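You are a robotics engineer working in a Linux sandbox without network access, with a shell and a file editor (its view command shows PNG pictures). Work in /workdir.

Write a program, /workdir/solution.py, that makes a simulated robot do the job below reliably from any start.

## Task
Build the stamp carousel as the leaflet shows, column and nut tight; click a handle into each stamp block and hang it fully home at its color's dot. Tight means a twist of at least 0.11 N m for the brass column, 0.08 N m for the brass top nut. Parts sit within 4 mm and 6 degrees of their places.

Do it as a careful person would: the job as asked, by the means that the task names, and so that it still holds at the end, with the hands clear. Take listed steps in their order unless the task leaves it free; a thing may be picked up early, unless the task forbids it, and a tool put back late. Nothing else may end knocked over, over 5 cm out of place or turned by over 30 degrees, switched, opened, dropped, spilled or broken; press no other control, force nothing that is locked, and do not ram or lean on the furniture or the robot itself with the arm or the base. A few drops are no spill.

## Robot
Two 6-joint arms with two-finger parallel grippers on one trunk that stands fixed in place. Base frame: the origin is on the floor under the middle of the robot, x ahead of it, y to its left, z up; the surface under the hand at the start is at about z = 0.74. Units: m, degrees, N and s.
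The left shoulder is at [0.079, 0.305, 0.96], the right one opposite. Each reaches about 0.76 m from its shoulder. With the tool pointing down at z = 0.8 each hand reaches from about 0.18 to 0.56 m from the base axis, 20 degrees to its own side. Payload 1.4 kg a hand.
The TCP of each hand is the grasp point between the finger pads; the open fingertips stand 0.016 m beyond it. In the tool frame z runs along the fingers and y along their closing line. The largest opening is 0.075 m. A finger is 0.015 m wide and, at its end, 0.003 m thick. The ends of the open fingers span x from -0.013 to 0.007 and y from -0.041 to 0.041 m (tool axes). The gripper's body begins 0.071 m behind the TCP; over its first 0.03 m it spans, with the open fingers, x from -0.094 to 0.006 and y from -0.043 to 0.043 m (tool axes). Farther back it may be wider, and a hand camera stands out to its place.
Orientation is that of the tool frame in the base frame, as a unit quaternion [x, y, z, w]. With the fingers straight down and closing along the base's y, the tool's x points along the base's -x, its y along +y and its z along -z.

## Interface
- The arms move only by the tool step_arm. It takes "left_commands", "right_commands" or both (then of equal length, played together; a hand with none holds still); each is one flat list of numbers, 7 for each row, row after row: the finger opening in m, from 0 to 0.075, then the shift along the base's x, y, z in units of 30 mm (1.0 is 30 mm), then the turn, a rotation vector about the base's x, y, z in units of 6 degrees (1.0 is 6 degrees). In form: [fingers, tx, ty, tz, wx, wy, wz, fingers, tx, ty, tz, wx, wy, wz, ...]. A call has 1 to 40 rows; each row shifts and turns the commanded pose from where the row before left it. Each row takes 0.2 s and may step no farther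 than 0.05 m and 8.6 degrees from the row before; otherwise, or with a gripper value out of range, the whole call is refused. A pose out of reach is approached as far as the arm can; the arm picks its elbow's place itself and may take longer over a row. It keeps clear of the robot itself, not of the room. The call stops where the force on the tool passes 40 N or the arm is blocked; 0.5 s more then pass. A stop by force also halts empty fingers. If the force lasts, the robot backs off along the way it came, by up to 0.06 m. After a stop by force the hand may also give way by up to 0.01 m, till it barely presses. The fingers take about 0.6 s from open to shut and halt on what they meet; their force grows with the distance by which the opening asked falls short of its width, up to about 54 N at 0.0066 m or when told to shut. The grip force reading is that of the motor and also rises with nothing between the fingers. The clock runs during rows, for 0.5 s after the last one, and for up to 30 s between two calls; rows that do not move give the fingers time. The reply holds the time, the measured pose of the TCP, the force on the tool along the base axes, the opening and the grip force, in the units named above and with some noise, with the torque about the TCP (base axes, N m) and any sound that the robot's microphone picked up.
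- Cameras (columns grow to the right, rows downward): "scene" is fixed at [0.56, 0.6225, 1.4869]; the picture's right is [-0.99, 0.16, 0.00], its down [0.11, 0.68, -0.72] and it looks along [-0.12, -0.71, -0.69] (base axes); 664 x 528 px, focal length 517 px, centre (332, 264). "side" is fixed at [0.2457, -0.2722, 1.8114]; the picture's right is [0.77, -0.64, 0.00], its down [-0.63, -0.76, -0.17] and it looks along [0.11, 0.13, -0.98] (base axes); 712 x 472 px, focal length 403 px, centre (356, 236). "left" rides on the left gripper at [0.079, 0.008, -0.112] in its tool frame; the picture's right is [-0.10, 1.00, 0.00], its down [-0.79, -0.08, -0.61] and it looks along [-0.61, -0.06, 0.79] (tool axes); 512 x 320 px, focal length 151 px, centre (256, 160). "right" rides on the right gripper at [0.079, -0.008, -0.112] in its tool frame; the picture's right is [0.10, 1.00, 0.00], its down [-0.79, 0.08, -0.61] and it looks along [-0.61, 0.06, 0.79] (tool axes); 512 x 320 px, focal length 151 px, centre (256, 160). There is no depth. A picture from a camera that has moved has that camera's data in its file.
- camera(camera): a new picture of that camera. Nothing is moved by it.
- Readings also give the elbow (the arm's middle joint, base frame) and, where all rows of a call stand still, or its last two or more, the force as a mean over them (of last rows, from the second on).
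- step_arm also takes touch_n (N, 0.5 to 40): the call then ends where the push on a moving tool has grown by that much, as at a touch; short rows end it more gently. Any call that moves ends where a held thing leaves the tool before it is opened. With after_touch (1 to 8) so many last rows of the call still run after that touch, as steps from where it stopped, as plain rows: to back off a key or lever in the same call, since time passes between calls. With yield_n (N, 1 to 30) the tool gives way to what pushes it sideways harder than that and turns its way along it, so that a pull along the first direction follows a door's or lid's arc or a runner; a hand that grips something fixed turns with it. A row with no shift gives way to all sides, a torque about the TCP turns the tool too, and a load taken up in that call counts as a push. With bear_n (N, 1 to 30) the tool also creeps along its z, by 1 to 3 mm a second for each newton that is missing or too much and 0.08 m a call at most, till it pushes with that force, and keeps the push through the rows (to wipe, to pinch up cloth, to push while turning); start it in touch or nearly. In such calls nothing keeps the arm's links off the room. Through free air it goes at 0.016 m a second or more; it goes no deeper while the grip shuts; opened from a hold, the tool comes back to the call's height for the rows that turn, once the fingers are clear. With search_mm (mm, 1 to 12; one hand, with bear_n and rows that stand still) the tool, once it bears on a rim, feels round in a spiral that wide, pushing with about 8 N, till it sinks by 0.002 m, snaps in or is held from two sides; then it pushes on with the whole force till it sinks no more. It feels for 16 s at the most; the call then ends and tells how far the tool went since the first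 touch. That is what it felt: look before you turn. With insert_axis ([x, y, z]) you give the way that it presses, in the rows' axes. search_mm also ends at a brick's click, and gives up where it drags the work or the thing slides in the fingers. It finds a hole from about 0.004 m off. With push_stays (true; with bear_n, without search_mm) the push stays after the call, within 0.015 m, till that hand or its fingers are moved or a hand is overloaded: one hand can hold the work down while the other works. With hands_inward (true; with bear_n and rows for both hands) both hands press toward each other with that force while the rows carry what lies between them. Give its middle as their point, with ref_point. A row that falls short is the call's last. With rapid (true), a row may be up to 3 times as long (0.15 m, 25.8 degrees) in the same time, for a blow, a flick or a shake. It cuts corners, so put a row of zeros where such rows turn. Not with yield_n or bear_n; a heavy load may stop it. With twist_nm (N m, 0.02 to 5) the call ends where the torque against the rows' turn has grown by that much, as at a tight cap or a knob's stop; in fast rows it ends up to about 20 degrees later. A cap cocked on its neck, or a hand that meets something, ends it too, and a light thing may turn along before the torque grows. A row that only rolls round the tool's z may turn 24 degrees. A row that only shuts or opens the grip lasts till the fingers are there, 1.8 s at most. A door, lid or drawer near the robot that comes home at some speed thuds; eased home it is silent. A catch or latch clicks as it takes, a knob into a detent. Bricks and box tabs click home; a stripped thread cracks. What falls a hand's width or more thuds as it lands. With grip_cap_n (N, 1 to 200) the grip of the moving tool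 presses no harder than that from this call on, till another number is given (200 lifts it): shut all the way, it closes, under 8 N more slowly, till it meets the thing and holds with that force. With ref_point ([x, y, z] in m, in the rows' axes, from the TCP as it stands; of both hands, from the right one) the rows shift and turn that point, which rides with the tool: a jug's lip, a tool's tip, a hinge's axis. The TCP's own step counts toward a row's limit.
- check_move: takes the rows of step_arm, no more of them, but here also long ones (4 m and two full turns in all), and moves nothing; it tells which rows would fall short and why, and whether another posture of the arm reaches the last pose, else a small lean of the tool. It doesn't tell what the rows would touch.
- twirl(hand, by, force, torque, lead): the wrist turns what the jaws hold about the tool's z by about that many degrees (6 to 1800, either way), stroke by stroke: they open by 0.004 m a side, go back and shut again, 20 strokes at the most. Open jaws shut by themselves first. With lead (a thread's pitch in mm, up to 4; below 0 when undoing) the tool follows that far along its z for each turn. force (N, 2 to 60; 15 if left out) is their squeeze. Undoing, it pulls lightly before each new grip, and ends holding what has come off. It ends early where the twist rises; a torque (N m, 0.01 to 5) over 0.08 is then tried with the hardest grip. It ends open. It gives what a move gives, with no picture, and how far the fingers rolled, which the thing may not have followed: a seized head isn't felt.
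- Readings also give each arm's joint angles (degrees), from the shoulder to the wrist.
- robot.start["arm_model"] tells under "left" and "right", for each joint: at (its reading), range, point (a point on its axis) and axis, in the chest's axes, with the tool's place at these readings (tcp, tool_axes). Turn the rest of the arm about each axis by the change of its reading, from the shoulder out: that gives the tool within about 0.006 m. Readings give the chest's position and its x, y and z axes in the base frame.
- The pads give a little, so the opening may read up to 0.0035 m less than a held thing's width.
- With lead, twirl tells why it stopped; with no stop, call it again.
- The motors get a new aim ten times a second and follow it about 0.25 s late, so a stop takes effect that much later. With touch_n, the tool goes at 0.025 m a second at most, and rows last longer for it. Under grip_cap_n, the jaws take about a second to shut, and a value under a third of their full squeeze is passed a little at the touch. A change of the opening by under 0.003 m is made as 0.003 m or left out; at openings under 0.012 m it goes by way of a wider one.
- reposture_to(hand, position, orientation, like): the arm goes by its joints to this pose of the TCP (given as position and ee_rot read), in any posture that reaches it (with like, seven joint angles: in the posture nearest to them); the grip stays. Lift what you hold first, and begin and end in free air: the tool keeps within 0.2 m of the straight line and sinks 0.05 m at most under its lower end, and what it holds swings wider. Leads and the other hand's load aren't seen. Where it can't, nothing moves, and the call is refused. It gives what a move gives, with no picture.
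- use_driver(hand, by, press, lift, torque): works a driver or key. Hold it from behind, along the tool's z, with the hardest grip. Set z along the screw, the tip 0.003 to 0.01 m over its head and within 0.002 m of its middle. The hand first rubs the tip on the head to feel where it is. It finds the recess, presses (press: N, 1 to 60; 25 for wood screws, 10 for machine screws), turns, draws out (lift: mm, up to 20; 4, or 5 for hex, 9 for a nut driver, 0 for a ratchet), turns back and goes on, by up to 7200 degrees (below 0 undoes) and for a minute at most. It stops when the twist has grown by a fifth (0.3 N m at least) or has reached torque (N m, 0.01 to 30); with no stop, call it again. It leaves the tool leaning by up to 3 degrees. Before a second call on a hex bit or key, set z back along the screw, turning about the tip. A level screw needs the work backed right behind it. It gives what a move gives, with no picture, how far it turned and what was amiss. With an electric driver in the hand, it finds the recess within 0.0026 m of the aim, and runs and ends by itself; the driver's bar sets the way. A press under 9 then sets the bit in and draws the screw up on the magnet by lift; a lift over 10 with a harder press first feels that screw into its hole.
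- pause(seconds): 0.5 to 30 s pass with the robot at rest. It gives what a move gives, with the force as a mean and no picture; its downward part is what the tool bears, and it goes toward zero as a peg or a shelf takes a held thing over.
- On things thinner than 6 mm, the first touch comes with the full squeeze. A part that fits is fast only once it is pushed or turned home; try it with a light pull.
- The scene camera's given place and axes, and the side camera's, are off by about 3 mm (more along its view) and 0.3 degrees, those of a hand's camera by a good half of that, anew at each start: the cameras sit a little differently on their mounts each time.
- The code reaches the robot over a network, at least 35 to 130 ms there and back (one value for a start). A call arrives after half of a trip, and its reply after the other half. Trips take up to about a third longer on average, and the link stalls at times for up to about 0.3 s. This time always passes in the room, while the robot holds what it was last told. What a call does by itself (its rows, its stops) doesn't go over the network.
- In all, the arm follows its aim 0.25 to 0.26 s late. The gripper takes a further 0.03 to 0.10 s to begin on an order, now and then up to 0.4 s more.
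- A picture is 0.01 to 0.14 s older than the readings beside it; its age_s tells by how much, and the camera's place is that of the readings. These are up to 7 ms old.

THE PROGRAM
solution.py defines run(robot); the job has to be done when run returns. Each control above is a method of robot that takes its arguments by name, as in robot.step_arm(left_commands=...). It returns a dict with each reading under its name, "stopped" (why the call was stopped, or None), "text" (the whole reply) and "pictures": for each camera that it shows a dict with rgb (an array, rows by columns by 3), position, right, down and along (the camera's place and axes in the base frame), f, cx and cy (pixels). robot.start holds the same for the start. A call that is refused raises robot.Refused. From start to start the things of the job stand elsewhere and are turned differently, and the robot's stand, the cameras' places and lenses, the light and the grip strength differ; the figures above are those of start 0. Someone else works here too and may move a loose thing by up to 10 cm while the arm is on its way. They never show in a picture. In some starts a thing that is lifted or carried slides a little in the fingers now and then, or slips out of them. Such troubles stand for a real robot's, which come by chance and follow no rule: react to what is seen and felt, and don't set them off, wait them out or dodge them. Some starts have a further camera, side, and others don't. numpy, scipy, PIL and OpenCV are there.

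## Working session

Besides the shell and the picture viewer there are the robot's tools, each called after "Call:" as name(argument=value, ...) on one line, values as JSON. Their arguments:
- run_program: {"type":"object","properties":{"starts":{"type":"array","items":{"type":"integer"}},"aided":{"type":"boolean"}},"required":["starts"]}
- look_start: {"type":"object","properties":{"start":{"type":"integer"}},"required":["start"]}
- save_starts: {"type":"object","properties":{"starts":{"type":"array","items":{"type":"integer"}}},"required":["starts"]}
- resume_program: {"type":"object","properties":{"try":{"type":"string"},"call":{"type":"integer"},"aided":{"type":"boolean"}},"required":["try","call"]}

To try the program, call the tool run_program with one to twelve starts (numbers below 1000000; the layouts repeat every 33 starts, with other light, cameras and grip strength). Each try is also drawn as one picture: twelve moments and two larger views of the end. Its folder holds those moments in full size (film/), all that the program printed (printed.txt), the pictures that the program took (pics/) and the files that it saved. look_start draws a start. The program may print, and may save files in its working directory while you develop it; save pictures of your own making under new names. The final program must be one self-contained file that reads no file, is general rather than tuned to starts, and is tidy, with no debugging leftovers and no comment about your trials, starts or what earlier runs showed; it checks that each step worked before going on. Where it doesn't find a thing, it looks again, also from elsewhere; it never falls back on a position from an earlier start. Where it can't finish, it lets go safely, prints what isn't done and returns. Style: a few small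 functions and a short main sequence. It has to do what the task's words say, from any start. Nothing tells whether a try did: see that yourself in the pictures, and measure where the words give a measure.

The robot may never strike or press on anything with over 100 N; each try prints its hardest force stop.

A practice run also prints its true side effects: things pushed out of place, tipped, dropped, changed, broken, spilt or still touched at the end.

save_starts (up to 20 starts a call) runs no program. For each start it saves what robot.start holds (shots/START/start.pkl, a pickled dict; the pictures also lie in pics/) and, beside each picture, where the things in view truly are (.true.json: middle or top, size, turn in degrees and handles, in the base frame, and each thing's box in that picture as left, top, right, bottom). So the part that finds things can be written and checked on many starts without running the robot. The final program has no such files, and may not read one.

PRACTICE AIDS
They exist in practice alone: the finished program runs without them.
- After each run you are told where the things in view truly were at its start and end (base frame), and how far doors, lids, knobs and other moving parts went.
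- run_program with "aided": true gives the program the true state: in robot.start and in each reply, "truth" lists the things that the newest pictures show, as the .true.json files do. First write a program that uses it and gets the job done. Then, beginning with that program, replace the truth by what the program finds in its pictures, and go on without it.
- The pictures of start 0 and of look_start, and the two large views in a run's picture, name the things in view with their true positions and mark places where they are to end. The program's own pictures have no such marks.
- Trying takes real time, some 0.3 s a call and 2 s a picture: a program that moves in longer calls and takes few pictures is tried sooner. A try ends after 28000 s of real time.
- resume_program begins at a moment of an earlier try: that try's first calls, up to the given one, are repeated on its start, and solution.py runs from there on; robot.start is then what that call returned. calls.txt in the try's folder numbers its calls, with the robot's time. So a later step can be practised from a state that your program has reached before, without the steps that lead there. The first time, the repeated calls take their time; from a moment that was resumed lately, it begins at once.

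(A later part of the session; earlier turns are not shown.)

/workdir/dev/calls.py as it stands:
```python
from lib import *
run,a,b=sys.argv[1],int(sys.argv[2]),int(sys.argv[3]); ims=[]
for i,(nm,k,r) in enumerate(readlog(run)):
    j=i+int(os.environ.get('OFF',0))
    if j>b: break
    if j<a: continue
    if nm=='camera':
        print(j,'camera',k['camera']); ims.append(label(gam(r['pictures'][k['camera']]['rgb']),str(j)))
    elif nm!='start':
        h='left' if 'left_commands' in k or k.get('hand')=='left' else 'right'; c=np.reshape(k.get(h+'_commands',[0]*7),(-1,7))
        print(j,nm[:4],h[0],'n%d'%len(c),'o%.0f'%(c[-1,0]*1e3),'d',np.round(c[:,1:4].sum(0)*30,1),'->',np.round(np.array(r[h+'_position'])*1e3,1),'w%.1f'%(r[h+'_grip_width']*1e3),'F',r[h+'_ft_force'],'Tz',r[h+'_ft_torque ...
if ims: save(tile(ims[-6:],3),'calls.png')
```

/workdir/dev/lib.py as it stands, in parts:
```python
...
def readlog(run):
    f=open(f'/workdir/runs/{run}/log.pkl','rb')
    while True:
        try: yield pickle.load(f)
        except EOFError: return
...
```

Call:
run_program(starts=[18,19,20,24,25,26,27,28,29,30,3,14], aided=true)

```text
start 18: the program ran to its end; ended at 1031 s after 411 calls; force stops 0; side effects: none; picture: runs/034_start18/film.png
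truly, at the start (base frame, m): carousel foot middle [0.426, -0.082, 0.755], turned -93.0 degrees; slotted wheel middle [0.54, -0.408, 0.751], turned 73.0 degrees; red stamp block middle [0.479, 0.14, 0.75], turned -82.0 degrees; orange stamp block middle [0.368, 0.317, 0.75], turned 47.0 degrees; yellow stamp block middle [0.477, 0.029, 0.75], turned -121.0 degrees; green stamp block middle [0.317, -0.034, 0.75], turned -140.0 degrees; blue stamp block middle [0.318, 0.062, 0.75], turned 160.0 degrees; purple stamp block middle [0.329, 0.23, 0.75], turned 135.0 degrees; brass column middle [0.53, -0.095, 0.754], turned -134.0 degrees; brass top nut middle [0.414, -0.464, 0.752], turned 163.0 degrees; stamp handle middle [0.244, -0.267, 0.752], turned 60.0 degrees; stamp handle middle [0.215, -0.358, 0.752], turned -140.0 degrees; stamp handle middle [0.284, -0.407, 0.752], turned 161.0 degrees; stamp handle middle [0.389, -0.246, 0.774], turned -100.0 degrees; stamp handle middle [0.38, -0.3, 0.774], turned -100.0 degrees; stamp handle middle [0.347, -0.474, 0.752], turned 32.0 degrees
truly, at the end (base frame, m): carousel foot middle [0.427, 0.15, 0.755], turned -122.0 degrees; slotted wheel middle [0.427, 0.149, 0.856], turned 133.0 degrees; red stamp block middle [0.45, 0.41, 0.75], turned -49.0 degrees; orange stamp block middle [0.368, 0.317, 0.75], turned 47.0 degrees; yellow stamp block middle [0.477, 0.029, 0.75], turned -121.0 degrees; green stamp block middle [0.317, -0.034, 0.75], turned -140.0 degrees; blue stamp block middle [0.318, 0.062, 0.75], turned 160.0 degrees; purple stamp block middle [0.329, 0.23, 0.75], turned 135.0 degrees; brass column middle [0.427, 0.15, 0.819], turned 38.0 degrees; brass top nut middle [0.211, 0.003, 0.752], turned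 -51.0 degrees; stamp handle middle [0.244, -0.267, 0.752], turned 60.0 degrees; stamp handle middle [0.215, -0.358, 0.752], turned -140.0 degrees; stamp handle middle [0.284, -0.407, 0.752], turned 161.0 degrees; stamp handle middle [0.389, -0.246, 0.774], turned -100.0 degrees; stamp handle middle [0.38, -0.3, 0.774], turned -100.0 degrees; stamp handle middle [0.347, -0.474, 0.752], turned 32.0 degrees
Trouble: the left arm stopped: stopped in row 6 (left hand): the held thing left the tool; the commanded pose is now the measured one
Trouble: the left arm stopped: out of reach
Trouble: the left arm stopped: out of reach
Trouble: the left arm stopped: out of reach
Trouble: the right arm stopped: out of reach
Trouble: the right arm stopped: out of reach
Trouble: the left arm stopped: out of reach
Trouble: the right arm stopped: out of reach
NOT DONE screw the nut on

start 19: the program ran to its end; ended at 2081 s after 1223 calls; force stops 0; side effects: none; picture: runs/034_start19/film.png
truly, at the start (base frame, m): carousel foot middle [0.507, -0.144, 0.755], turned 177.0 degrees; slotted wheel middle [0.573, -0.453, 0.751], turned -6.0 degrees; red stamp block middle [0.571, 0.084, 0.75], turned -87.0 degrees; orange stamp block middle [0.378, 0.052, 0.75], turned 156.0 degrees; yellow stamp block middle [0.625, -0.135, 0.75], turned 148.0 degrees; green stamp block middle [0.469, -0.002, 0.75], turned 111.0 degrees; blue stamp block middle [0.448, 0.086, 0.75], turned 62.0 degrees; purple stamp block middle [0.686, 0.216, 0.75], turned -18.0 degrees; brass column middle [0.578, -0.321, 0.754], turned 8.0 degrees; brass top nut middle [0.525, -0.255, 0.752], turned -126.0 degrees; stamp handle middle [0.355, -0.18, 0.752], turned -146.0 degrees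; stamp handle middle [0.266, -0.292, 0.752], turned -19.0 degrees; stamp handle middle [0.306, -0.492, 0.752], turned -75.0 degrees; stamp handle middle [0.364, -0.244, 0.751], turned 57.0 degrees; stamp handle middle [0.446, -0.355, 0.752], turned 109.0 degrees; stamp handle middle [0.418, -0.483, 0.752], turned -39.0 degrees
truly, at the end (base frame, m): carousel foot middle [0.373, 0.188, 0.755], turned -147.0 degrees; slotted wheel middle [0.374, 0.188, 0.856], turned 78.0 degrees; red stamp block middle [0.427, 0.176, 0.809], turned -156.0 degrees; orange stamp block middle [0.39, 0.136, 0.809], turned 177.0 degrees; yellow stamp block middle [0.336, 0.148, 0.809], turned 161.0 degrees; green stamp block middle [0.321, 0.2, 0.809], turned 22.0 degrees; blue stamp block middle [0.356, 0.24, 0.809], turned 79.0 degrees; purple stamp block middle [0.41, 0.229, 0.809], turned -76.0 degrees; brass column middle [0.373, 0.188, 0.819], turned -21.0 degrees; brass top nut middle [0.373, 0.188, 0.88], turned -108.0 degrees; stamp handle middle [0.427, 0.176, 0.841], turned 155.0 degrees; stamp handle middle [0.41, 0.229, 0.841], turned -106.0 degrees; stamp handle middle [0.321, 0.2, 0.841], turned 123.0 degrees; stamp handle middle [0.356, 0.24, 0.841], turned 114.0 degrees; stamp handle middle [0.336, 0.148, 0.841], turned -177.0 degrees; stamp handle middle [0.39, 0.136, 0.841], turned -139.0 degrees
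Trouble: the handle does not go in
DONE

start 20: the program ran to its end; ended at 1932 s after 1039 calls; force stops 0; side effects: none; picture: runs/034_start20/film.png
truly, at the start (base frame, m): carousel foot middle [0.351, 0.065, 0.755], turned 74.0 degrees; slotted wheel middle [0.619, -0.3, 0.751], turned -151.0 degrees; red stamp block middle [0.574, 0.313, 0.75], turned 75.0 degrees; orange stamp block middle [0.415, 0.395, 0.75], turned 14.0 degrees; yellow stamp block middle [0.496, 0.173, 0.75], turned -7.0 degrees; green stamp block middle [0.343, 0.195, 0.75], turned 143.0 degrees; blue stamp block middle [0.362, 0.262, 0.75], turned 99.0 degrees; purple stamp block middle [0.567, 0.216, 0.75], turned -178.0 degrees; brass column middle [0.556, -0.474, 0.754], turned -146.0 degrees; brass top nut middle [0.47, -0.388, 0.752], turned 53.0 degrees; stamp handle middle [0.313, -0.063, 0.752], turned 96.0 degrees; stamp handle middle [0.27, -0.197, 0.752], turned -155.0 degrees; stamp handle middle [0.351, -0.293, 0.752], turned 90.0 degrees; stamp handle middle [0.446, -0.064, 0.752], turned 87.0 degrees; stamp handle middle [0.488, -0.177, 0.751], turned 36.0 degrees; stamp handle middle [0.468, -0.308, 0.752], turned 79.0 degrees
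truly, at the end (base frame, m): carousel foot middle [0.379, 0.124, 0.755], turned 74.0 degrees; slotted wheel middle [0.379, 0.124, 0.856], turned -91.0 degrees; red stamp block middle [0.324, 0.125, 0.809], turned -16.0 degrees; orange stamp block middle [0.351, 0.171, 0.809], turned -62.0 degrees; yellow stamp block middle [0.406, 0.171, 0.809], turned -3.0 degrees; green stamp block middle [0.434, 0.123, 0.809], turned 62.0 degrees; blue stamp block middle [0.406, 0.076, 0.809], turned 101.0 degrees; purple stamp block middle [0.35, 0.077, 0.809], turned 49.0 degrees; brass column middle [0.379, 0.124, 0.819], turned -122.0 degrees; brass top nut middle [0.379, 0.124, 0.88], turned -171.0 degrees; stamp handle middle [0.351, 0.171, 0.841], turned -94.0 degrees; stamp handle middle [0.35, 0.077, 0.841], turned 168.0 degrees; stamp handle middle [0.406, 0.076, 0.841], turned -151.0 degrees; stamp handle middle [0.324, 0.125, 0.841], turned -88.0 degrees; stamp handle middle [0.406, 0.171, 0.841], turned 170.0 degrees; stamp handle middle [0.434, 0.123, 0.841], turned 63.0 degrees
DONE

start 24: the program ran to its end; ended at 1707 s after 964 calls; force stops 0; side effects: none; picture: runs/034_start24/film.png
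truly, at the start (base frame, m): carousel foot middle [0.394, -0.09, 0.755], turned 26.0 degrees; slotted wheel middle [0.571, -0.38, 0.751], turned 93.0 degrees; red stamp block middle [0.537, 0.189, 0.75], turned 167.0 degrees; orange stamp block middle [0.425, 0.372, 0.75], turned -63.0 degrees; yellow stamp block middle [0.582, 0.079, 0.75], turned 174.0 degrees; green stamp block middle [0.403, 0.034, 0.75], turned -86.0 degrees; blue stamp block middle [0.324, 0.093, 0.75], turned 76.0 degrees; purple stamp block middle [0.601, 0.276, 0.75], turned 117.0 degrees; brass column middle [0.558, -0.069, 0.754], turned -23.0 degrees; brass top nut middle [0.313, -0.508, 0.752], turned -47.0 degrees; stamp handle middle [0.27, -0.237, 0.752], turned 85.0 degrees; stamp handle middle [0.37, -0.362, 0.774], turned -67.0 degrees; stamp handle middle [0.272, -0.336, 0.752], turned -162.0 degrees; stamp handle middle [0.447, -0.208, 0.752], turned -2.0 degrees; stamp handle middle [0.422, -0.34, 0.774], turned -67.0 degrees; stamp handle middle [0.443, -0.391, 0.774], turned -67.0 degrees
truly, at the end (base frame, m): carousel foot middle [0.408, 0.189, 0.755], turned 155.0 degrees; slotted wheel middle [0.408, 0.189, 0.856], turned -149.0 degrees; red stamp block middle [0.38, 0.238, 0.809], turned 143.0 degrees; orange stamp block middle [0.436, 0.236, 0.809], turned -27.0 degrees; yellow stamp block middle [0.462, 0.189, 0.809], turned -143.0 degrees; green stamp block middle [0.435, 0.142, 0.809], turned -43.0 degrees; blue stamp block middle [0.38, 0.142, 0.809], turned 89.0 degrees; purple stamp block middle [0.353, 0.19, 0.809], turned 126.0 degrees; brass column middle [0.408, 0.189, 0.819], turned -105.0 degrees; brass top nut middle [0.408, 0.189, 0.88], turned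 97.0 degrees; stamp handle middle [0.462, 0.189, 0.841], turned 62.0 degrees; stamp handle middle [0.435, 0.142, 0.841], turned 33.0 degrees; stamp handle middle [0.38, 0.238, 0.841], turned -157.0 degrees; stamp handle middle [0.436, 0.236, 0.841], turned 15.0 degrees; stamp handle middle [0.38, 0.142, 0.841], turned 16.0 degrees; stamp handle middle [0.353, 0.19, 0.841], turned 59.0 degrees
DONE

start 25: the program ran to its end; ended at 1919 s after 1079 calls; force stops 0; side effects: none; picture: runs/034_start25/film.png
truly, at the start (base frame, m): carousel foot middle [0.585, 0.022, 0.755], turned -70.0 degrees; slotted wheel middle [0.629, -0.301, 0.751], turned -107.0 degrees; red stamp block middle [0.573, 0.199, 0.75], turned 44.0 degrees; orange stamp block middle [0.42, 0.443, 0.75], turned 161.0 degrees; yellow stamp block middle [0.463, 0.134, 0.75], turned -159.0 degrees; green stamp block middle [0.458, 0.199, 0.75], turned -158.0 degrees; blue stamp block middle [0.342, 0.223, 0.75], turned 180.0 degrees; purple stamp block middle [0.545, 0.276, 0.75], turned -14.0 degrees; brass column middle [0.416, 0.011, 0.754], turned 150.0 degrees; brass top nut middle [0.433, -0.06, 0.752], turned 92.0 degrees; stamp handle middle [0.364, -0.059, 0.752], turned -88.0 degrees; stamp handle middle [0.302, -0.114, 0.752], turned -154.0 degrees; stamp handle middle [0.288, -0.25, 0.752], turned 85.0 degrees; stamp handle middle [0.493, -0.131, 0.752], turned 151.0 degrees; stamp handle middle [0.408, -0.234, 0.774], turned -93.0 degrees; stamp handle middle [0.405, -0.289, 0.774], turned -93.0 degrees
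truly, at the end (base frame, m): carousel foot middle [0.436, 0.133, 0.755], turned -124.0 degrees; slotted wheel middle [0.437, 0.133, 0.856], turned -75.0 degrees; red stamp block middle [0.384, 0.118, 0.809], turned -132.0 degrees; orange stamp block middle [0.398, 0.171, 0.809], turned 85.0 degrees; yellow stamp block middle [0.325, 0.483, 0.75], turned -108.0 degrees; green stamp block middle [0.398, 0.308, 0.75], turned -145.0 degrees; blue stamp block middle [0.429, 0.467, 0.75], turned -126.0 degrees; purple stamp block middle [0.422, 0.081, 0.809], turned -76.0 degrees; brass column middle [0.436, 0.133, 0.819], turned -53.0 degrees; brass top nut middle [0.436, 0.133, 0.88], turned 38.0 degrees; stamp handle middle [0.397, 0.171, 0.84], turned 138.0 degrees; stamp handle middle [0.302, -0.114, 0.752], turned -154.0 degrees; stamp handle middle [0.288, -0.25, 0.752], turned 85.0 degrees; stamp handle middle [0.429, 0.467, 0.782], turned -7.0 degrees; stamp handle middle [0.421, 0.08, 0.84], turned 88.0 degrees; stamp handle middle [0.384, 0.118, 0.84], turned -43.0 degrees
Trouble: the left arm stopped: stopped in row 6 (left hand): the arm was blocked; the commanded pose is now the measured one
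Trouble: the handle does not go in
Trouble: the left hand finds no free way
Trouble: the left hand finds no free way
Trouble: the left hand finds no free way
Trouble: the left hand finds no free way
Trouble: the left hand finds no free way
Trouble: the left hand finds no free way
Trouble: the left hand finds no free way
Trouble: the left hand finds no free way
NOT DONE hang the blue stamp

start 26: the program ran to its end; ended at 1815 s after 972 calls; force stops 0; side effects: none; picture: runs/034_start26/film.png
truly, at the start (base frame, m): carousel foot middle [0.517, -0.178, 0.755], turned -74.0 degrees; slotted wheel middle [0.646, -0.448, 0.751], turned 99.0 degrees; red stamp block middle [0.502, 0.011, 0.75], turned -122.0 degrees; orange stamp block middle [0.538, 0.173, 0.75], turned -134.0 degrees; yellow stamp block middle [0.589, 0.004, 0.75], turned -140.0 degrees; green stamp block middle [0.435, -0.006, 0.75], turned -71.0 degrees; blue stamp block middle [0.317, -0.017, 0.75], turned 21.0 degrees; purple stamp block middle [0.367, 0.145, 0.75], turned -172.0 degrees; brass column middle [0.341, -0.128, 0.753], turned 51.0 degrees; brass top nut middle [0.352, -0.561, 0.752], turned 42.0 degrees; stamp handle middle [0.292, -0.23, 0.752], turned -121.0 degrees; stamp handle middle [0.284, -0.313, 0.752], turned -169.0 degrees; stamp handle middle [0.281, -0.41, 0.752], turned -7.0 degrees; stamp handle middle [0.34, -0.193, 0.752], turned 172.0 degrees; stamp handle middle [0.398, -0.36, 0.774], turned -90.0 degrees; stamp handle middle [0.512, -0.388, 0.752], turned 68.0 degrees
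truly, at the end (base frame, m): carousel foot middle [0.406, 0.138, 0.755], turned -62.0 degrees; slotted wheel middle [0.406, 0.139, 0.856], turned 161.0 degrees; red stamp block middle [0.424, 0.191, 0.809], turned -171.0 degrees; orange stamp block middle [0.46, 0.15, 0.809], turned -147.0 degrees; yellow stamp block middle [0.443, 0.098, 0.809], turned -130.0 degrees; green stamp block middle [0.387, 0.087, 0.809], turned -72.0 degrees; blue stamp block middle [0.352, 0.129, 0.809], turned -8.0 degrees; purple stamp block middle [0.371, 0.181, 0.809], turned 174.0 degrees; brass column middle [0.406, 0.138, 0.819], turned 5.0 degrees; brass top nut middle [0.406, 0.138, 0.88], turned -73.0 degrees; stamp handle middle [0.443, 0.098, 0.841], turned -110.0 degrees; stamp handle middle [0.352, 0.129, 0.841], turned -176.0 degrees; stamp handle middle [0.387, 0.087, 0.841], turned -108.0 degrees; stamp handle middle [0.46, 0.15, 0.841], turned 14.0 degrees; stamp handle middle [0.424, 0.191, 0.841], turned -20.0 degrees; stamp handle middle [0.371, 0.181, 0.841], turned -91.0 degrees
Trouble: the right arm stopped: stopped in row 8 (right hand): the held thing left the tool; the commanded pose is now the measured one
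Trouble: no hand can take the handle where it belongs
DONE

start 27: the program ran to its end; ended at 1660 s after 868 calls; force stops 0; side effects: none; picture: runs/034_start27/film.png
truly, at the start (base frame, m): carousel foot middle [0.403, -0.051, 0.755], turned 15.0 degrees; slotted wheel middle [0.685, -0.434, 0.751], turned -87.0 degrees; red stamp block middle [0.574, 0.084, 0.75], turned 177.0 degrees; orange stamp block middle [0.529, 0.278, 0.75], turned -85.0 degrees; yellow stamp block middle [0.549, -0.146, 0.75], turned -65.0 degrees; green stamp block middle [0.51, 0.079, 0.75], turned -53.0 degrees; blue stamp block middle [0.552, 0.192, 0.75], turned 77.0 degrees; purple stamp block middle [0.627, 0.146, 0.75], turned 48.0 degrees; brass column middle [0.628, -0.234, 0.754], turned -83.0 degrees; brass top nut middle [0.649, -0.114, 0.752], turned 80.0 degrees; stamp handle middle [0.353, -0.205, 0.752], turned 138.0 degrees; stamp handle middle [0.385, -0.285, 0.774], turned -92.0 degrees; stamp handle middle [0.559, -0.433, 0.752], turned -90.0 degrees; stamp handle middle [0.561, -0.272, 0.752], turned 97.0 degrees; stamp handle middle [0.5, -0.368, 0.751], turned 100.0 degrees; stamp handle middle [0.457, -0.438, 0.752], turned -2.0 degrees
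truly, at the end (base frame, m): carousel foot middle [0.403, 0.15, 0.755], turned 67.0 degrees; slotted wheel middle [0.404, 0.149, 0.856], turned -25.0 degrees; red stamp block middle [0.379, 0.1, 0.809], turned 135.0 degrees; orange stamp block middle [0.348, 0.145, 0.809], turned -5.0 degrees; yellow stamp block middle [0.372, 0.194, 0.809], turned 136.0 degrees; green stamp block middle [0.426, 0.199, 0.809], turned -63.0 degrees; blue stamp block middle [0.458, 0.153, 0.809], turned 68.0 degrees; purple stamp block middle [0.436, 0.104, 0.809], turned -16.0 degrees; brass column middle [0.403, 0.15, 0.819], turned 177.0 degrees; brass top nut middle [0.403, 0.15, 0.88], turned -171.0 degrees; stamp handle middle [0.372, 0.194, 0.841], turned -62.0 degrees; stamp handle middle [0.379, 0.1, 0.841], turned -24.0 degrees; stamp handle middle [0.426, 0.199, 0.841], turned -100.0 degrees; stamp handle middle [0.436, 0.104, 0.841], turned 157.0 degrees; stamp handle middle [0.458, 0.153, 0.841], turned 79.0 degrees; stamp handle middle [0.348, 0.145, 0.841], turned -79.0 degrees
DONE

start 28: the program ran to its end; ended at 1772 s after 954 calls; force stops 0; side effects: none; picture: runs/034_start28/film.png
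truly, at the start (base frame, m): carousel foot middle [0.571, -0.114, 0.755], turned 14.0 degrees; slotted wheel middle [0.579, -0.487, 0.751], turned -57.0 degrees; red stamp block middle [0.542, 0.017, 0.75], turned 37.0 degrees; orange stamp block middle [0.312, 0.113, 0.75], turned -167.0 degrees; yellow stamp block middle [0.426, -0.06, 0.75], turned -86.0 degrees; green stamp block middle [0.357, -0.021, 0.75], turned -152.0 degrees; blue stamp block middle [0.437, 0.082, 0.75], turned -75.0 degrees; purple stamp block middle [0.613, 0.099, 0.75], turned -57.0 degrees; brass column middle [0.414, -0.589, 0.754], turned 92.0 degrees; brass top nut middle [0.293, -0.533, 0.752], turned -151.0 degrees; stamp handle middle [0.336, -0.253, 0.752], turned -83.0 degrees; stamp handle middle [0.294, -0.344, 0.752], turned -94.0 degrees; stamp handle middle [0.274, -0.402, 0.752], turned 27.0 degrees; stamp handle middle [0.466, -0.253, 0.752], turned -7.0 degrees; stamp handle middle [0.426, -0.417, 0.774], turned -96.0 degrees; stamp handle middle [0.421, -0.472, 0.774], turned -96.0 degrees
truly, at the end (base frame, m): carousel foot middle [0.42, -0.14, 0.755], turned -5.0 degrees; slotted wheel middle [0.42, -0.14, 0.856], turned -22.0 degrees; red stamp block middle [0.401, -0.191, 0.809], turned -145.0 degrees; orange stamp block middle [0.366, -0.15, 0.809], turned 121.0 degrees; yellow stamp block middle [0.386, -0.098, 0.809], turned -145.0 degrees; green stamp block middle [0.44, -0.089, 0.809], turned -146.0 degrees; blue stamp block middle [0.474, -0.132, 0.809], turned -130.0 degrees; purple stamp block middle [0.454, -0.183, 0.809], turned -134.0 degrees; brass column middle [0.42, -0.14, 0.819], turned 10.0 degrees; brass top nut middle [0.42, -0.14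, 0.88], turned 7.0 degrees; stamp handle middle [0.44, -0.089, 0.841], turned -51.0 degrees; stamp handle middle [0.454, -0.183, 0.841], turned 180.0 degrees; stamp handle middle [0.474, -0.132, 0.841], turned -86.0 degrees; stamp handle middle [0.386, -0.098, 0.841], turned 48.0 degrees; stamp handle middle [0.401, -0.191, 0.841], turned -155.0 degrees; stamp handle middle [0.366, -0.15, 0.841], turned -77.0 degrees
Trouble: the handle is not where it should be
DONE

start 29: the program ran to its end; ended at 841 s after 329 calls; force stops 0; side effects: none; picture: runs/034_start29/film.png
truly, at the start (base frame, m): carousel foot middle [0.505, -0.059, 0.755], turned -154.0 degrees; slotted wheel middle [0.729, -0.494, 0.751], turned 38.0 degrees; red stamp block middle [0.685, 0.119, 0.75], turned 174.0 degrees; orange stamp block middle [0.502, 0.258, 0.75], turned -167.0 degrees; yellow stamp block middle [0.693, -0.001, 0.75], turned -5.0 degrees; green stamp block middle [0.458, 0.096, 0.75], turned -151.0 degrees; blue stamp block middle [0.61, 0.109, 0.75], turned -98.0 degrees; purple stamp block middle [0.567, 0.274, 0.75], turned 129.0 degrees; brass column middle [0.643, -0.164, 0.754], turned 91.0 degrees; brass top nut middle [0.546, -0.539, 0.752], turned 125.0 degrees; stamp handle middle [0.435, -0.19, 0.752], turned -40.0 degrees; stamp handle middle [0.433, -0.315, 0.774], turned -87.0 degrees; stamp handle middle [0.435, -0.37, 0.774], turned -87.0 degrees; stamp handle middle [0.572, -0.215, 0.752], turned -141.0 degrees; stamp handle middle [0.488, -0.312, 0.774], turned -87.0 degrees; stamp handle middle [0.584, -0.389, 0.752], turned -105.0 degrees
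truly, at the end (base frame, m): carousel foot middle [0.429, 0.141, 0.755], turned -131.0 degrees; slotted wheel middle [0.729, -0.494, 0.751], turned 38.0 degrees; red stamp block middle [0.685, 0.119, 0.75], turned 174.0 degrees; orange stamp block middle [0.502, 0.258, 0.75], turned -167.0 degrees; yellow stamp block middle [0.693, -0.001, 0.75], turned -5.0 degrees; green stamp block middle [0.445, 0.359, 0.75], turned -113.0 degrees; blue stamp block middle [0.61, 0.109, 0.75], turned -98.0 degrees; purple stamp block middle [0.567, 0.274, 0.75], turned 129.0 degrees; brass column middle [0.429, 0.141, 0.819], turned -27.0 degrees; brass top nut middle [0.546, -0.539, 0.752], turned 125.0 degrees; stamp handle middle [0.435, -0.19, 0.752], turned -40.0 degrees; stamp handle middle [0.433, -0.315, 0.774], turned -87.0 degrees; stamp handle middle [0.435, -0.37, 0.774], turned -87.0 degrees; stamp handle middle [0.572, -0.215, 0.752], turned -141.0 degrees; stamp handle middle [0.488, -0.312, 0.774], turned -87.0 degrees; stamp handle middle [0.584, -0.389, 0.752], turned -105.0 degrees
Trouble: the right hand missed its hold
Trouble: no hand can take the wheel where it belongs
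Trouble: no hand can take the wheel where it belongs
Trouble: no hand can take the wheel where it belongs
Trouble: no hand can take the wheel where it belongs
Trouble: no hand can take the wheel where it belongs
Trouble: no hand can take the wheel where it belongs
Trouble: no hand can take the wheel where it belongs
Trouble: no hand can take the wheel where it belongs
NOT DONE put the wheel on

start 30: the program ran to its end; ended at 1929 s after 950 calls; force stops 0; side effects: none; picture: runs/034_start30/film.png
truly, at the start (base frame, m): carousel foot middle [0.476, -0.095, 0.755], turned 1.0 degrees; slotted wheel middle [0.569, -0.432, 0.751], turned 149.0 degrees; red stamp block middle [0.539, 0.09, 0.75], turned 100.0 degrees; orange stamp block middle [0.41, 0.265, 0.75], turned 47.0 degrees; yellow stamp block middle [0.482, 0.017, 0.75], turned 62.0 degrees; green stamp block middle [0.383, 0.05, 0.75], turned 128.0 degrees; blue stamp block middle [0.523, 0.19, 0.75], turned -49.0 degrees; purple stamp block middle [0.394, 0.342, 0.75], turned -95.0 degrees; brass column middle [0.513, -0.263, 0.754], turned 7.0 degrees; brass top nut middle [0.326, -0.478, 0.752], turned -147.0 degrees; stamp handle middle [0.284, -0.188, 0.751], turned 48.0 degrees; stamp handle middle [0.225, -0.188, 0.752], turned 56.0 degrees; stamp handle middle [0.239, -0.349, 0.752], turned -92.0 degrees; stamp handle middle [0.389, -0.258, 0.752], turned -7.0 degrees; stamp handle middle [0.433, -0.373, 0.752], turned 94.0 degrees; stamp handle middle [0.348, -0.365, 0.774], turned -90.0 degrees
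truly, at the end (base frame, m): carousel foot middle [0.402, 0.135, 0.755], turned -153.0 degrees; slotted wheel middle [0.403, 0.135, 0.856], turned 135.0 degrees; red stamp block middle [0.441, 0.173, 0.808], turned -112.0 degrees; orange stamp block middle [0.457, 0.12, 0.81], turned -56.0 degrees; yellow stamp block middle [0.482, 0.017, 0.75], turned 62.0 degrees; green stamp block middle [0.338, 0.404, 0.75], turned -177.0 degrees; blue stamp block middle [0.355, 0.192, 0.868], turned -176.0 degrees; purple stamp block middle [0.389, 0.187, 0.808], turned 108.0 degrees; brass column middle [0.402, 0.135, 0.819], turned 122.0 degrees; brass top nut middle [0.402, 0.135, 0.88], turned -26.0 degrees; stamp handle middle [0.364, 0.162, 0.865], turned 30.0 degrees; stamp handle middle [0.225, -0.187, 0.752], turned 56.0 degrees; stamp handle middle [0.39, 0.188, 0.839], turned 144.0 degrees; stamp handle middle [0.389, -0.258, 0.752], turned -7.0 degrees; stamp handle middle [0.457, 0.121, 0.841], turned 149.0 degrees; stamp handle middle [0.441, 0.174, 0.839], turned -180.0 degrees
Trouble: the handle does not go in
Trouble: something is in the way of the left hand
Trouble: the blue stamp is not home
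Trouble: something is in the way of the left hand
Trouble: the blue stamp is not home
Trouble: something is in the way of the left hand
Trouble: the right hand missed its hold
Trouble: the blue stamp is not to be seen
Trouble: the blue stamp is not to be seen
NOT DONE hang the blue stamp

start 3: the program ran to its end; ended at 1937 s after 965 calls; force stops 0; side effects: none; picture: runs/034_start3/film.png
truly, at the start (base frame, m): carousel foot middle [0.453, -0.177, 0.755], turned 78.0 degrees; slotted wheel middle [0.598, -0.613, 0.751], turned 107.0 degrees; red stamp block middle [0.616, 0.015, 0.75], turned 79.0 degrees; orange stamp block middle [0.493, 0.085, 0.75], turned 122.0 degrees; yellow stamp block middle [0.656, -0.099, 0.75], turned -62.0 degrees; green stamp block middle [0.52, -0.012, 0.75], turned -107.0 degrees; blue stamp block middle [0.422, 0.005, 0.75], turned 49.0 degrees; purple stamp block middle [0.672, 0.177, 0.75], turned -141.0 degrees; brass column middle [0.687, -0.217, 0.754], turned -133.0 degrees; brass top nut middle [0.454, -0.566, 0.752], turned 51.0 degrees; stamp handle middle [0.324, -0.241, 0.752], turned 97.0 degrees; stamp handle middle [0.351, -0.339, 0.751], turned 160.0 degrees; stamp handle middle [0.335, -0.427, 0.752], turned 98.0 degrees; stamp handle middle [0.538, -0.375, 0.752], turned -28.0 degrees; stamp handle middle [0.448, -0.41, 0.774], turned -90.0 degrees; stamp handle middle [0.372, -0.498, 0.752], turned -20.0 degrees
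truly, at the end (base frame, m): carousel foot middle [0.399, -0.12, 0.755], turned -132.0 degrees; slotted wheel middle [0.399, -0.12, 0.856], turned -150.0 degrees; red stamp block middle [0.373, -0.072, 0.809], turned 66.0 degrees; orange stamp block middle [0.428, -0.072, 0.809], turned 72.0 degrees; yellow stamp block middle [0.454, -0.12, 0.809], turned -82.0 degrees; green stamp block middle [0.427, -0.167, 0.809], turned -84.0 degrees; blue stamp block middle [0.372, -0.167, 0.809], turned -95.0 degrees; purple stamp block middle [0.344, -0.119, 0.809], turned 126.0 degrees; brass column middle [0.399, -0.12, 0.819], turned -166.0 degrees; brass top nut middle [0.399, -0.12, 0.88], turned -158.0 degrees; stamp handle middle [0.372, -0.167, 0.841], turned 79.0 degrees; stamp handle middle [0.427, -0.167, 0.841], turned 141.0 degrees; stamp handle middle [0.428, -0.072, 0.841], turned -174.0 degrees; stamp handle middle [0.344, -0.119, 0.841], turned -131.0 degrees; stamp handle middle [0.373, -0.072, 0.841], turned -26.0 degrees; stamp handle middle [0.454, -0.12, 0.841], turned -135.0 degrees
Trouble: the orange stamp is not home
DONE

start 14: the program ran to its end; ended at 1900 s after 977 calls; force stops 0; side effects: none; picture: runs/034_start14/film.png
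truly, at the start (base frame, m): carousel foot middle [0.376, -0.184, 0.755], turned -146.0 degrees; slotted wheel middle [0.685, -0.524, 0.751], turned -110.0 degrees; red stamp block middle [0.559, 0.083, 0.75], turned -43.0 degrees; orange stamp block middle [0.432, 0.208, 0.75], turned -128.0 degrees; yellow stamp block middle [0.541, -0.169, 0.75], turned -74.0 degrees; green stamp block middle [0.466, -0.019, 0.75], turned 7.0 degrees; blue stamp block middle [0.343, 0.077, 0.75], turned 101.0 degrees; purple stamp block middle [0.577, 0.252, 0.75], turned -54.0 degrees; brass column middle [0.643, -0.163, 0.754], turned 157.0 degrees; brass top nut middle [0.549, -0.436, 0.752], turned 117.0 degrees; stamp handle middle [0.355, -0.32, 0.752], turned -72.0 degrees; stamp handle middle [0.392, -0.41, 0.774], turned -90.0 degrees; stamp handle middle [0.321, -0.448, 0.752], turned -46.0 degrees; stamp handle middle [0.561, -0.369, 0.752], turned 44.0 degrees; stamp handle middle [0.448, -0.41, 0.774], turned -90.0 degrees; stamp handle middle [0.476, -0.527, 0.752], turned 33.0 degrees
truly, at the end (base frame, m): carousel foot middle [0.405, -0.127, 0.755], turned 98.0 degrees; slotted wheel middle [0.405, -0.128, 0.856], turned -74.0 degrees; red stamp block middle [0.352, -0.142, 0.809], turned -118.0 degrees; orange stamp block middle [0.364, -0.09, 0.809], turned -170.0 degrees; yellow stamp block middle [0.42, -0.075, 0.809], turned 42.0 degrees; green stamp block middle [0.458, -0.114, 0.809], turned 23.0 degrees; blue stamp block middle [0.445, -0.167, 0.809], turned 42.0 degrees; purple stamp block middle [0.39, -0.181, 0.809], turned -9.0 degrees; brass column middle [0.405, -0.127, 0.819], turned -47.0 degrees; brass top nut middle [0.405, -0.127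, 0.88], turned -140.0 degrees; stamp handle middle [0.42, -0.075, 0.841], turned -17.0 degrees; stamp handle middle [0.39, -0.181, 0.841], turned -99.0 degrees; stamp handle middle [0.445, -0.167, 0.841], turned 158.0 degrees; stamp handle middle [0.458, -0.114, 0.841], turned -146.0 degrees; stamp handle middle [0.352, -0.142, 0.841], turned -47.0 degrees; stamp handle middle [0.364, -0.09, 0.841], turned 4.0 degrees
Trouble: the right arm stopped: out of reach
DONE
```

```bash
cd /workdir/runs && sed -n '/screw the nut/,$p' 034_start18/notes.txt | grep -v "meas .* \(block\|handle\)\|meas handle" | cut -c1-190 | head -70
```

```text
===== screw the nut on call 202 t 434.8
  #202 t=435 route nut cost 30.0  (0.4s)
  #202 t=435 route nut cost 1.3 R s12 tilt0 at[-4.0 8.0] o46 c1.1 (0.4s)
  #202 t=435 route nut cost 1.9 L s12 tilt0 at[-4.0 8.0] o46 c1.1 (0.1s)
  #202 t=435 route nut cost 1.5 R s12 tilt0 at[-4.0 8.0] o46 c1.1 (0.5s)
  #202 t=435 route nut cost 1.9 L s12 tilt0 at[-4.0 8.0] o46 c1.1 (0.1s)
  #202 t=435 route nut cost 1.3 R s12 tilt0 at[-4.0 8.0] o46 c1.1 (0.5s)
  #202 t=435 route nut cost 30.0  (0.0s)
#202 t=435 pick R nut
  #204 meas nut sc 0.58 d[1.1 0.4 -0.0] r0.2 at [414.9 -463.1 740.1] true-[0.9 1.0 0.1] tilt 0.1/0 
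  #208 meas nut sc 0.59 d[-0.2 0.2 -0.0] r0.0 at [414.7 -462.9 740.1] true-[0.7 1.1 0.1] tilt 0.1/0 
  #213 meas nut sc 0.51 d[-0.6 0.7 0.1] r0.2 in hand [-2.4 0.4 8.3] a[-0.01  0.   -1.  ] true-[-0.8 1.1 1.1] tilt 0.4/0 
#213 t=455 put R
  #215 meas nut sc 0.43 d[-0.2 0.3 -0.1] r0.2 in hand [-2.6 0.7 8.5] a[-0.01  0.   -1.  ] true-[0.1 1.6 1.2] tilt 0.4/1 
  #222 meas nut sc 0.54 d[0.4 0.8 -0.1] r0.0 at [254.4 30.1 739.9] true-[0.4 2.1 -0.1] tilt 0.0/0 
  #222 t=470 route nut cost 1.9 L s12 tilt0 at[-4.0 8.0] o46 c1.1 (0.1s)
#222 t=470 pick L nut
  #225 meas nut sc 0.37 d[0.2 -3.8 -0.2] r0.1 at [254.7 26.3 739.7] true-[0.7 -1.7 -0.3] tilt 0.0/0 
  #228 meas nut sc 0.33 d[-0.6 0.7 -0.1] r0.1 at [254.1 27.0 739.6] true-[0.1 -1.0 -0.4] tilt 0.0/0 
TROUBLE the left arm stopped: stopped in row 6 (left hand): the held thing left the tool; the commanded pose is now the measured one
#236 t=498 survey 
  #255 meas nut sc 0.09 d[0.0 0.0 0.0] r0.0 at [254.4 25.9 780.1] true-[43.3 23.0 40.1] tilt 0.3/180 FAILED
  #255 t=533 route nut cost 5.5 L s12 tilt0 at[-4.0 8.0] o46 c1.1 (0.1s)
#255 t=533 pick L nut
  #257 meas nut sc 0.26 d[-0.5 -0.7 -0.1] r0.3 at [210.3 3.9 739.2] true-[-0.7 0.9 -0.8] tilt 0.0/180 
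TROUBLE the left arm stopped: out of reach
#261 t=576 survey 
  #280 t=610 route nut cost 6.7 L s12 tilt0 at[-4.0 8.0] o46 c1.1 (0.0s)
#280 t=610 pick L nut
  #282 meas nut sc 0.26 d[-0.1 0.7 -0.1] r0.1 at [210.6 5.0 739.5] true-[-0.4 2.0 -0.5] tilt 0.0/180 
TROUBLE the left arm stopped: out of reach
#286 t=647 survey 
  #305 t=681 route nut cost 8.4 L s12 tilt0 at[-4.0 8.0] o46 c1.1 (0.0s)
#305 t=681 pick L nut
  #307 meas nut sc 0.30 d[-0.0 0.2 -0.1] r0.1 at [210.5 4.7 739.3] true-[-0.5 1.7 -0.7] tilt 0.0/180 
TROUBLE the left arm stopped: out of reach
#311 t=719 survey 
  #330 t=754 route nut cost 10.0 L s12 tilt0 at[-4.0 8.0] o46 c1.1 (0.1s)
  #330 t=754 route nut cost 3.7 R s12 tilt0 at[-4.0 8.0] o46 c1.1 (0.8s)
  #330 t=754 route nut cost 3.7 L s12 tilt0 at[-4.0 8.0] o46 c1.1 (0.1s)
  #330 t=754 route nut cost 3.7 R s12 tilt0 at[-4.0 8.0] o46 c1.1 (1.0s)
  #330 t=754 route nut cost 3.8 L s12 tilt0 at[-4.0 8.0] o46 c1.1 (0.1s)
  #330 t=754 route nut cost 3.6 R s12 tilt0 at[-4.0 8.0] o46 c1.1 (0.6s)
  #330 t=754 route nut cost 30.0  (0.0s)
#330 t=754 pick R nut
TROUBLE the right arm stopped: out of reach
#334 t=797 survey 
  #353 meas nut sc 0.57 d[0.1 0.5 -0.6] r0.3 at [210.8 4.6 738.7] true-[-0.2 1.6 -1.3] tilt 0.0/180 
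  #353 t=831 route nut cost 10.6 L s12 tilt0 at[-4.0 11.0] o46 c2.2 (0.1s)
  #353 t=831 route nut cost 4.6 R s12 tilt-15 at[-4.0 11.0] o46 c2.2 (0.7s)
  #353 t=831 route nut cost 1.9 L s12 tilt0 at[-4.0 8.0] o46 c1.1 (0.1s)
  #353 t=831 route nut cost 4.6 R s12 tilt-15 at[-4.0 11.0] o46 c2.2 (0.6s)
  #353 t=831 route nut cost 3.6 L s12 tilt0 at[-4.0 8.0] o46 c1.1 (0.0s)
  #353 t=831 route nut cost 4.6 R s12 tilt-15 at[-4.0 11.0] o46 c2.2 (0.5s)
  #353 t=831 route nut cost 30.0  (0.0s)
#353 t=831 pick R nut
  #355 meas nut sc 0.70 d[-0.4 0.9 -0.2] r0.0 at [210.4 5.5 738.5] true-[-0.6 2.5 -1.5] tilt 0.0/180 
  #357 meas nut sc 0.62 d[0.5 -0.0 -0.2] r0.1 at [210.9 5.5 738.4] true-[-0.2 2.5 -1.6] tilt 0.0/180 
TROUBLE the right arm stopped: out of reach
#361 t=878 survey 
  #380 t=912 route nut cost 10.2 L s12 tilt0 at[-4.0 8.0] o46 c1.1 (0.1s)
  #380 t=912 route nut cost 5.4 L s12 tilt30 at[-1.0 11.0] o46 c2.4 (0.7s)
  #380 t=912 route nut cost 4.7 L s12 tilt0 at[-4.0 8.0] o46 c1.1 (0.0s)
  #380 t=912 route nut cost 5.3 L s12 tilt30 at[-1.0 11.0] o46 c2.4 (0.8s)
  #380 t=912 route nut cost 1.9 L s12 tilt0 at[-4.0 8.0] o46 c1.1 (0.0s)
  #380 t=912 route nut cost 5.2 R s12 tilt0 at[-4.0 8.0] o46 c1.1 (0.5s)
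  #380 t=912 route nut cost 30.0  (0.0s)
#380 t=912 pick L nut
  #382 meas nut sc 0.16 d[-0.6 1.0 -0.1] r0.0 at [210.2 5.2 739.0] true-[-0.8 2.2 -1.0] tilt 0.0/180 
  #384 meas nut sc 0.13 d[0.0 0.0 0.0] r0.0 at [210.2 5.2 739.0] true-[-0.8 2.2 -1.0] tilt 0.0/180 FAILED
```

```bash
cd /workdir/runs && sed -n '/hang the blue/,$p' 034_start30/notes.txt | grep -v "meas .* \(block\)\|meas handle" | cut -c1-190 | head -70
```

```text
===== hang the blue stamp call 734 t 1468.2
  #734 t=1468 route blue stamp cost 3.3 L s59 tilt10 at[-4.0 11.0] o45 c2.3 (7.9s)
#734 t=1468 pick L blue stamp
  #736 meas blue stamp sc 0.46 d[0.4 -0.6 -0.4] r0.3 at [522.2 190.9 739.6] true-[0.2 -0.1 0.1] tilt 0.1/0 
  #738 meas blue stamp sc 0.47 d[-0.4 0.0 -0.3] r0.1 at [521.8 190.9 739.3] true-[-0.2 -0.1 -0.2] tilt 0.1/0 
  #746 meas blue stamp sc 0.48 d[2.6 -1.8 -2.7] r0.9 in hand [-7.1 -0.8 13.5] a[-0.2   0.   -0.98] true-[2.0 -1.6 -4.1] tilt 1.5/0 
  #749 meas blue stamp sc 0.33 d[-1.7 7.9 0.9] r10.4 in hand [-7.9 -0.6 12.8] a[-0.37  0.   -0.93] true-[5.3 -19.9 -7.1] tilt 7.4/25 
  #749 meas wheel sc 0.66 d[-0.7 0.1 -0.1] r0.2 at [402.7 134.0 844.9] true-[0.7 0.0 -1.1] tilt 0.0/3 
TROUBLE something is in the way of the left hand
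#753 t=1511 survey 
  #776 meas blue stamp sc 0.27 d[6.1 -8.6 0.8] r6.6 in hand [-12.1 2.3 14.3] a[-0.26 -0.02 -0.97] true-[20.5 -61.9 -43.5] tilt 8.8/79 
  #776 meas wheel sc 0.48 d[1.4 0.9 -0.1] r69.5 at [404.2 134.9 844.8] true-[2.2 0.9 -1.2] tilt 0.0/3 
  #781 meas blue stamp sc 0.21 d[0.0 0.0 0.0] r0.0 in hand [-12.1 2.3 14.3] a[-0.26 -0.02 -0.97] true-[17.3 -55.5 -52.9] tilt 0.2/88 FAILED
  #781 meas wheel sc 0.69 d[-0.6 -2.7 0.2] r16.2 at [403.5 132.3 845.0] true-[0.5 -1.7 0.0] tilt 0.0/1 
#785 t=1578 down r 33.5 l [361.9 147.2 877.3] lean 18 yaw -77 F [0.3, -1.1, -0.3] Tz -0.02 w 0.0234  
  #791 meas wheel sc 0.53 d[-0.3 -0.9 -0.1] r2.8 at [403.2 131.3 845.0] true-[1.2 -3.7 -1.0] tilt 0.0/3 
   hanging blue 0.44 [9.5 -6.4 0.1] r 45.0
TROUBLE the blue stamp is not home
#794 t=1592 survey 
   hanging blue 0.36 [8.7 -1.0 0.1] r 46.2
TROUBLE something is in the way of the left hand
#821 t=1653 survey 
   hanging blue 0.33 [9.1 6.4 0.2] r 47.5
#846 t=1715 down r 36.4 l [359.9 141.1 877.9] lean 23 yaw -46 F [0.5, -0.9, 0.5] Tz -0.01 w 0.0264  
  #852 meas wheel sc 0.77 d[1.1 0.1 0.1] r0.9 at [404.3 131.4 845.0] true-[2.3 -3.6 -1.0] tilt 0.0/3 
   hanging blue 0.31 [4.5 -1.4 0.1] r 50.3
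TROUBLE the blue stamp is not home
#855 t=1728 survey 
   hanging blue 0.72 [5.1 -3.0 0.2] r 49.6
TROUBLE something is in the way of the left hand
#883 t=1796 survey 
   hanging blue 0.44 [7.3 -1.0 0.3] r 47.7
TROUBLE the right hand missed its hold
#912 t=1860 survey 
   hanging blue -0.01 [-12.3 -5.1 0.0] r 66.9
TROUBLE the blue stamp is not to be seen
#931 t=1892 survey 
TROUBLE the blue stamp is not to be seen
```

```bash
cd /workdir/dev && python calls.py 034_start30 736 753; python - <<'E'
from lib import *
for j,(nm,k,x) in enumerate(readlog('034_start18')):
    if j>400: break
    if nm=='step_arm' and 'out of reach' in x['text']: print(j,[l for l in x['text'].split('\n') if 'reach' in l][0][:300], x['left_position'],x['right_position'])
E
```

```text
736 camera left
737 step l n5 o45 d [  0.7  -3.5 -35.8] -> [513.2 192.1 836.8] w44.3 F [1.8, -0.3, 0.0] Tz 0.0 t1480 
738 camera left
739 step l n5 o45 d [  2.4  -1.3 -28.8] -> [515.1 190.5 807. ] w44.3 F [-0.1, 0.7, -0.2] Tz 0.03 t1482 
740 step l n2 o45 d [ 7.8  0.7 13.9] -> [519.1 191.  808.4] w44.3 F [0.9, 0.0, -1.0] Tz 0.02 t1483 
741 step l n2 o45 d [-3.4 -2.  -0.1] -> [515.8 190.  808.1] w44.3 F [0.3, -0.9, -0.7] Tz 0.02 t1484 
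742 step l n2 o45 d [3.7 2.  0.1] -> [518.8 189.8 808.4] w44.3 F [2.6, -0.8, 0.1] Tz 0.0 t1486 
743 step l n2 o45 d [-1.3  0.8 -0. ] -> [517.6 191.  808.8] w44.3 F [1.9, 0.3, 0.2] Tz -0.01 t1486 
744 step l n1 o0 d [0. 0. 0.] -> [517.7 191.4 808.6] w23.4 F [0.2, 0.2, 1.4] Tz -0.02 t1488 
745 step l n7 o0 d [-0.3  0.  42.5] -> [516.8 191.5 845.1] w23.4 F [-0.5, 0.0, -0.9] Tz -0.02 t1490 
746 camera left
747 step l n24 o0 d [-137.9 -154.7   16.5] -> [404.   24.8 902. ] w23.4 F [-0.7, 0.8, 7.3] Tz -0.04 t1499 
748 camera left
749 camera scene
750 step l n10 o0 d [-15.   29.  -18.8] -> [404.   22.4 892.4] w23.4 F [1.9, -5.1, 8.3] Tz -0.02 t1504 
751 step l n10 o0 d [-20.9  31.7 -21.7] -> [402.8  21.9 888.2] w23.4 F [1.4, -8.5, 12.6] Tz -0.09 t1506 
752 step l n9 o0 d [ 21.6 -40.1  20.1] -> [406.   14.5 884. ] w23.4 F [1.4, -4.4, 6.0] Tz -0.13 t1509 
753 step l n6 o0 d [-1.4  1.2 46. ] -> [346.9  44.6 892.6] w23.4 F [-2.7, -2.3, -1.9] Tz 0.08 t1511 
258 left hand out of reach, approached as far as the arm can: row 1 (row 1: the arm would meet the robot's body; short by 0.004 m and 0.0 degrees) [0.2062, 0.0112, 0.8092] [0.2193, -0.351, 0.9503]
283 left hand out of reach, approached as far as the arm can: row 3 (row 3: the arm would meet the robot's body; short by 0.009 m and 0.0 degrees) [0.21, 0.0054, 0.802] [0.2192, -0.3524, 0.9486]
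308 left hand out of reach, approached as far as the arm can: row 2 (row 2: the arm would meet the robot's body; short by 0.006 m and 0.0 degrees) [0.2084, 0.0072, 0.8074] [0.2197, -0.3518, 0.9512]
331 right hand out of reach, approached as far as the arm can: row 20 (row 20: the arm would meet the robot's body; short by 0.008 m and 1.0 degrees) [0.2201, 0.3457, 0.9503] [0.2064, 0.003, 0.8143]
358 right hand out of reach, approached as far as the arm can: row 4 (row 4: the arm would meet the robot's body; short by 0.004 m and 0.0 degrees) [0.2189, 0.3438, 0.9502] [0.1996, 0.0132, 0.7662]
385 left hand out of reach, approached as far as the arm can: row 2 (row 2: the arm would meet the robot's body; short by 0.006 m and 0.0 degrees) [0.2087, 0.0212, 0.7825] [0.2184, -0.3535, 0.9521]
```

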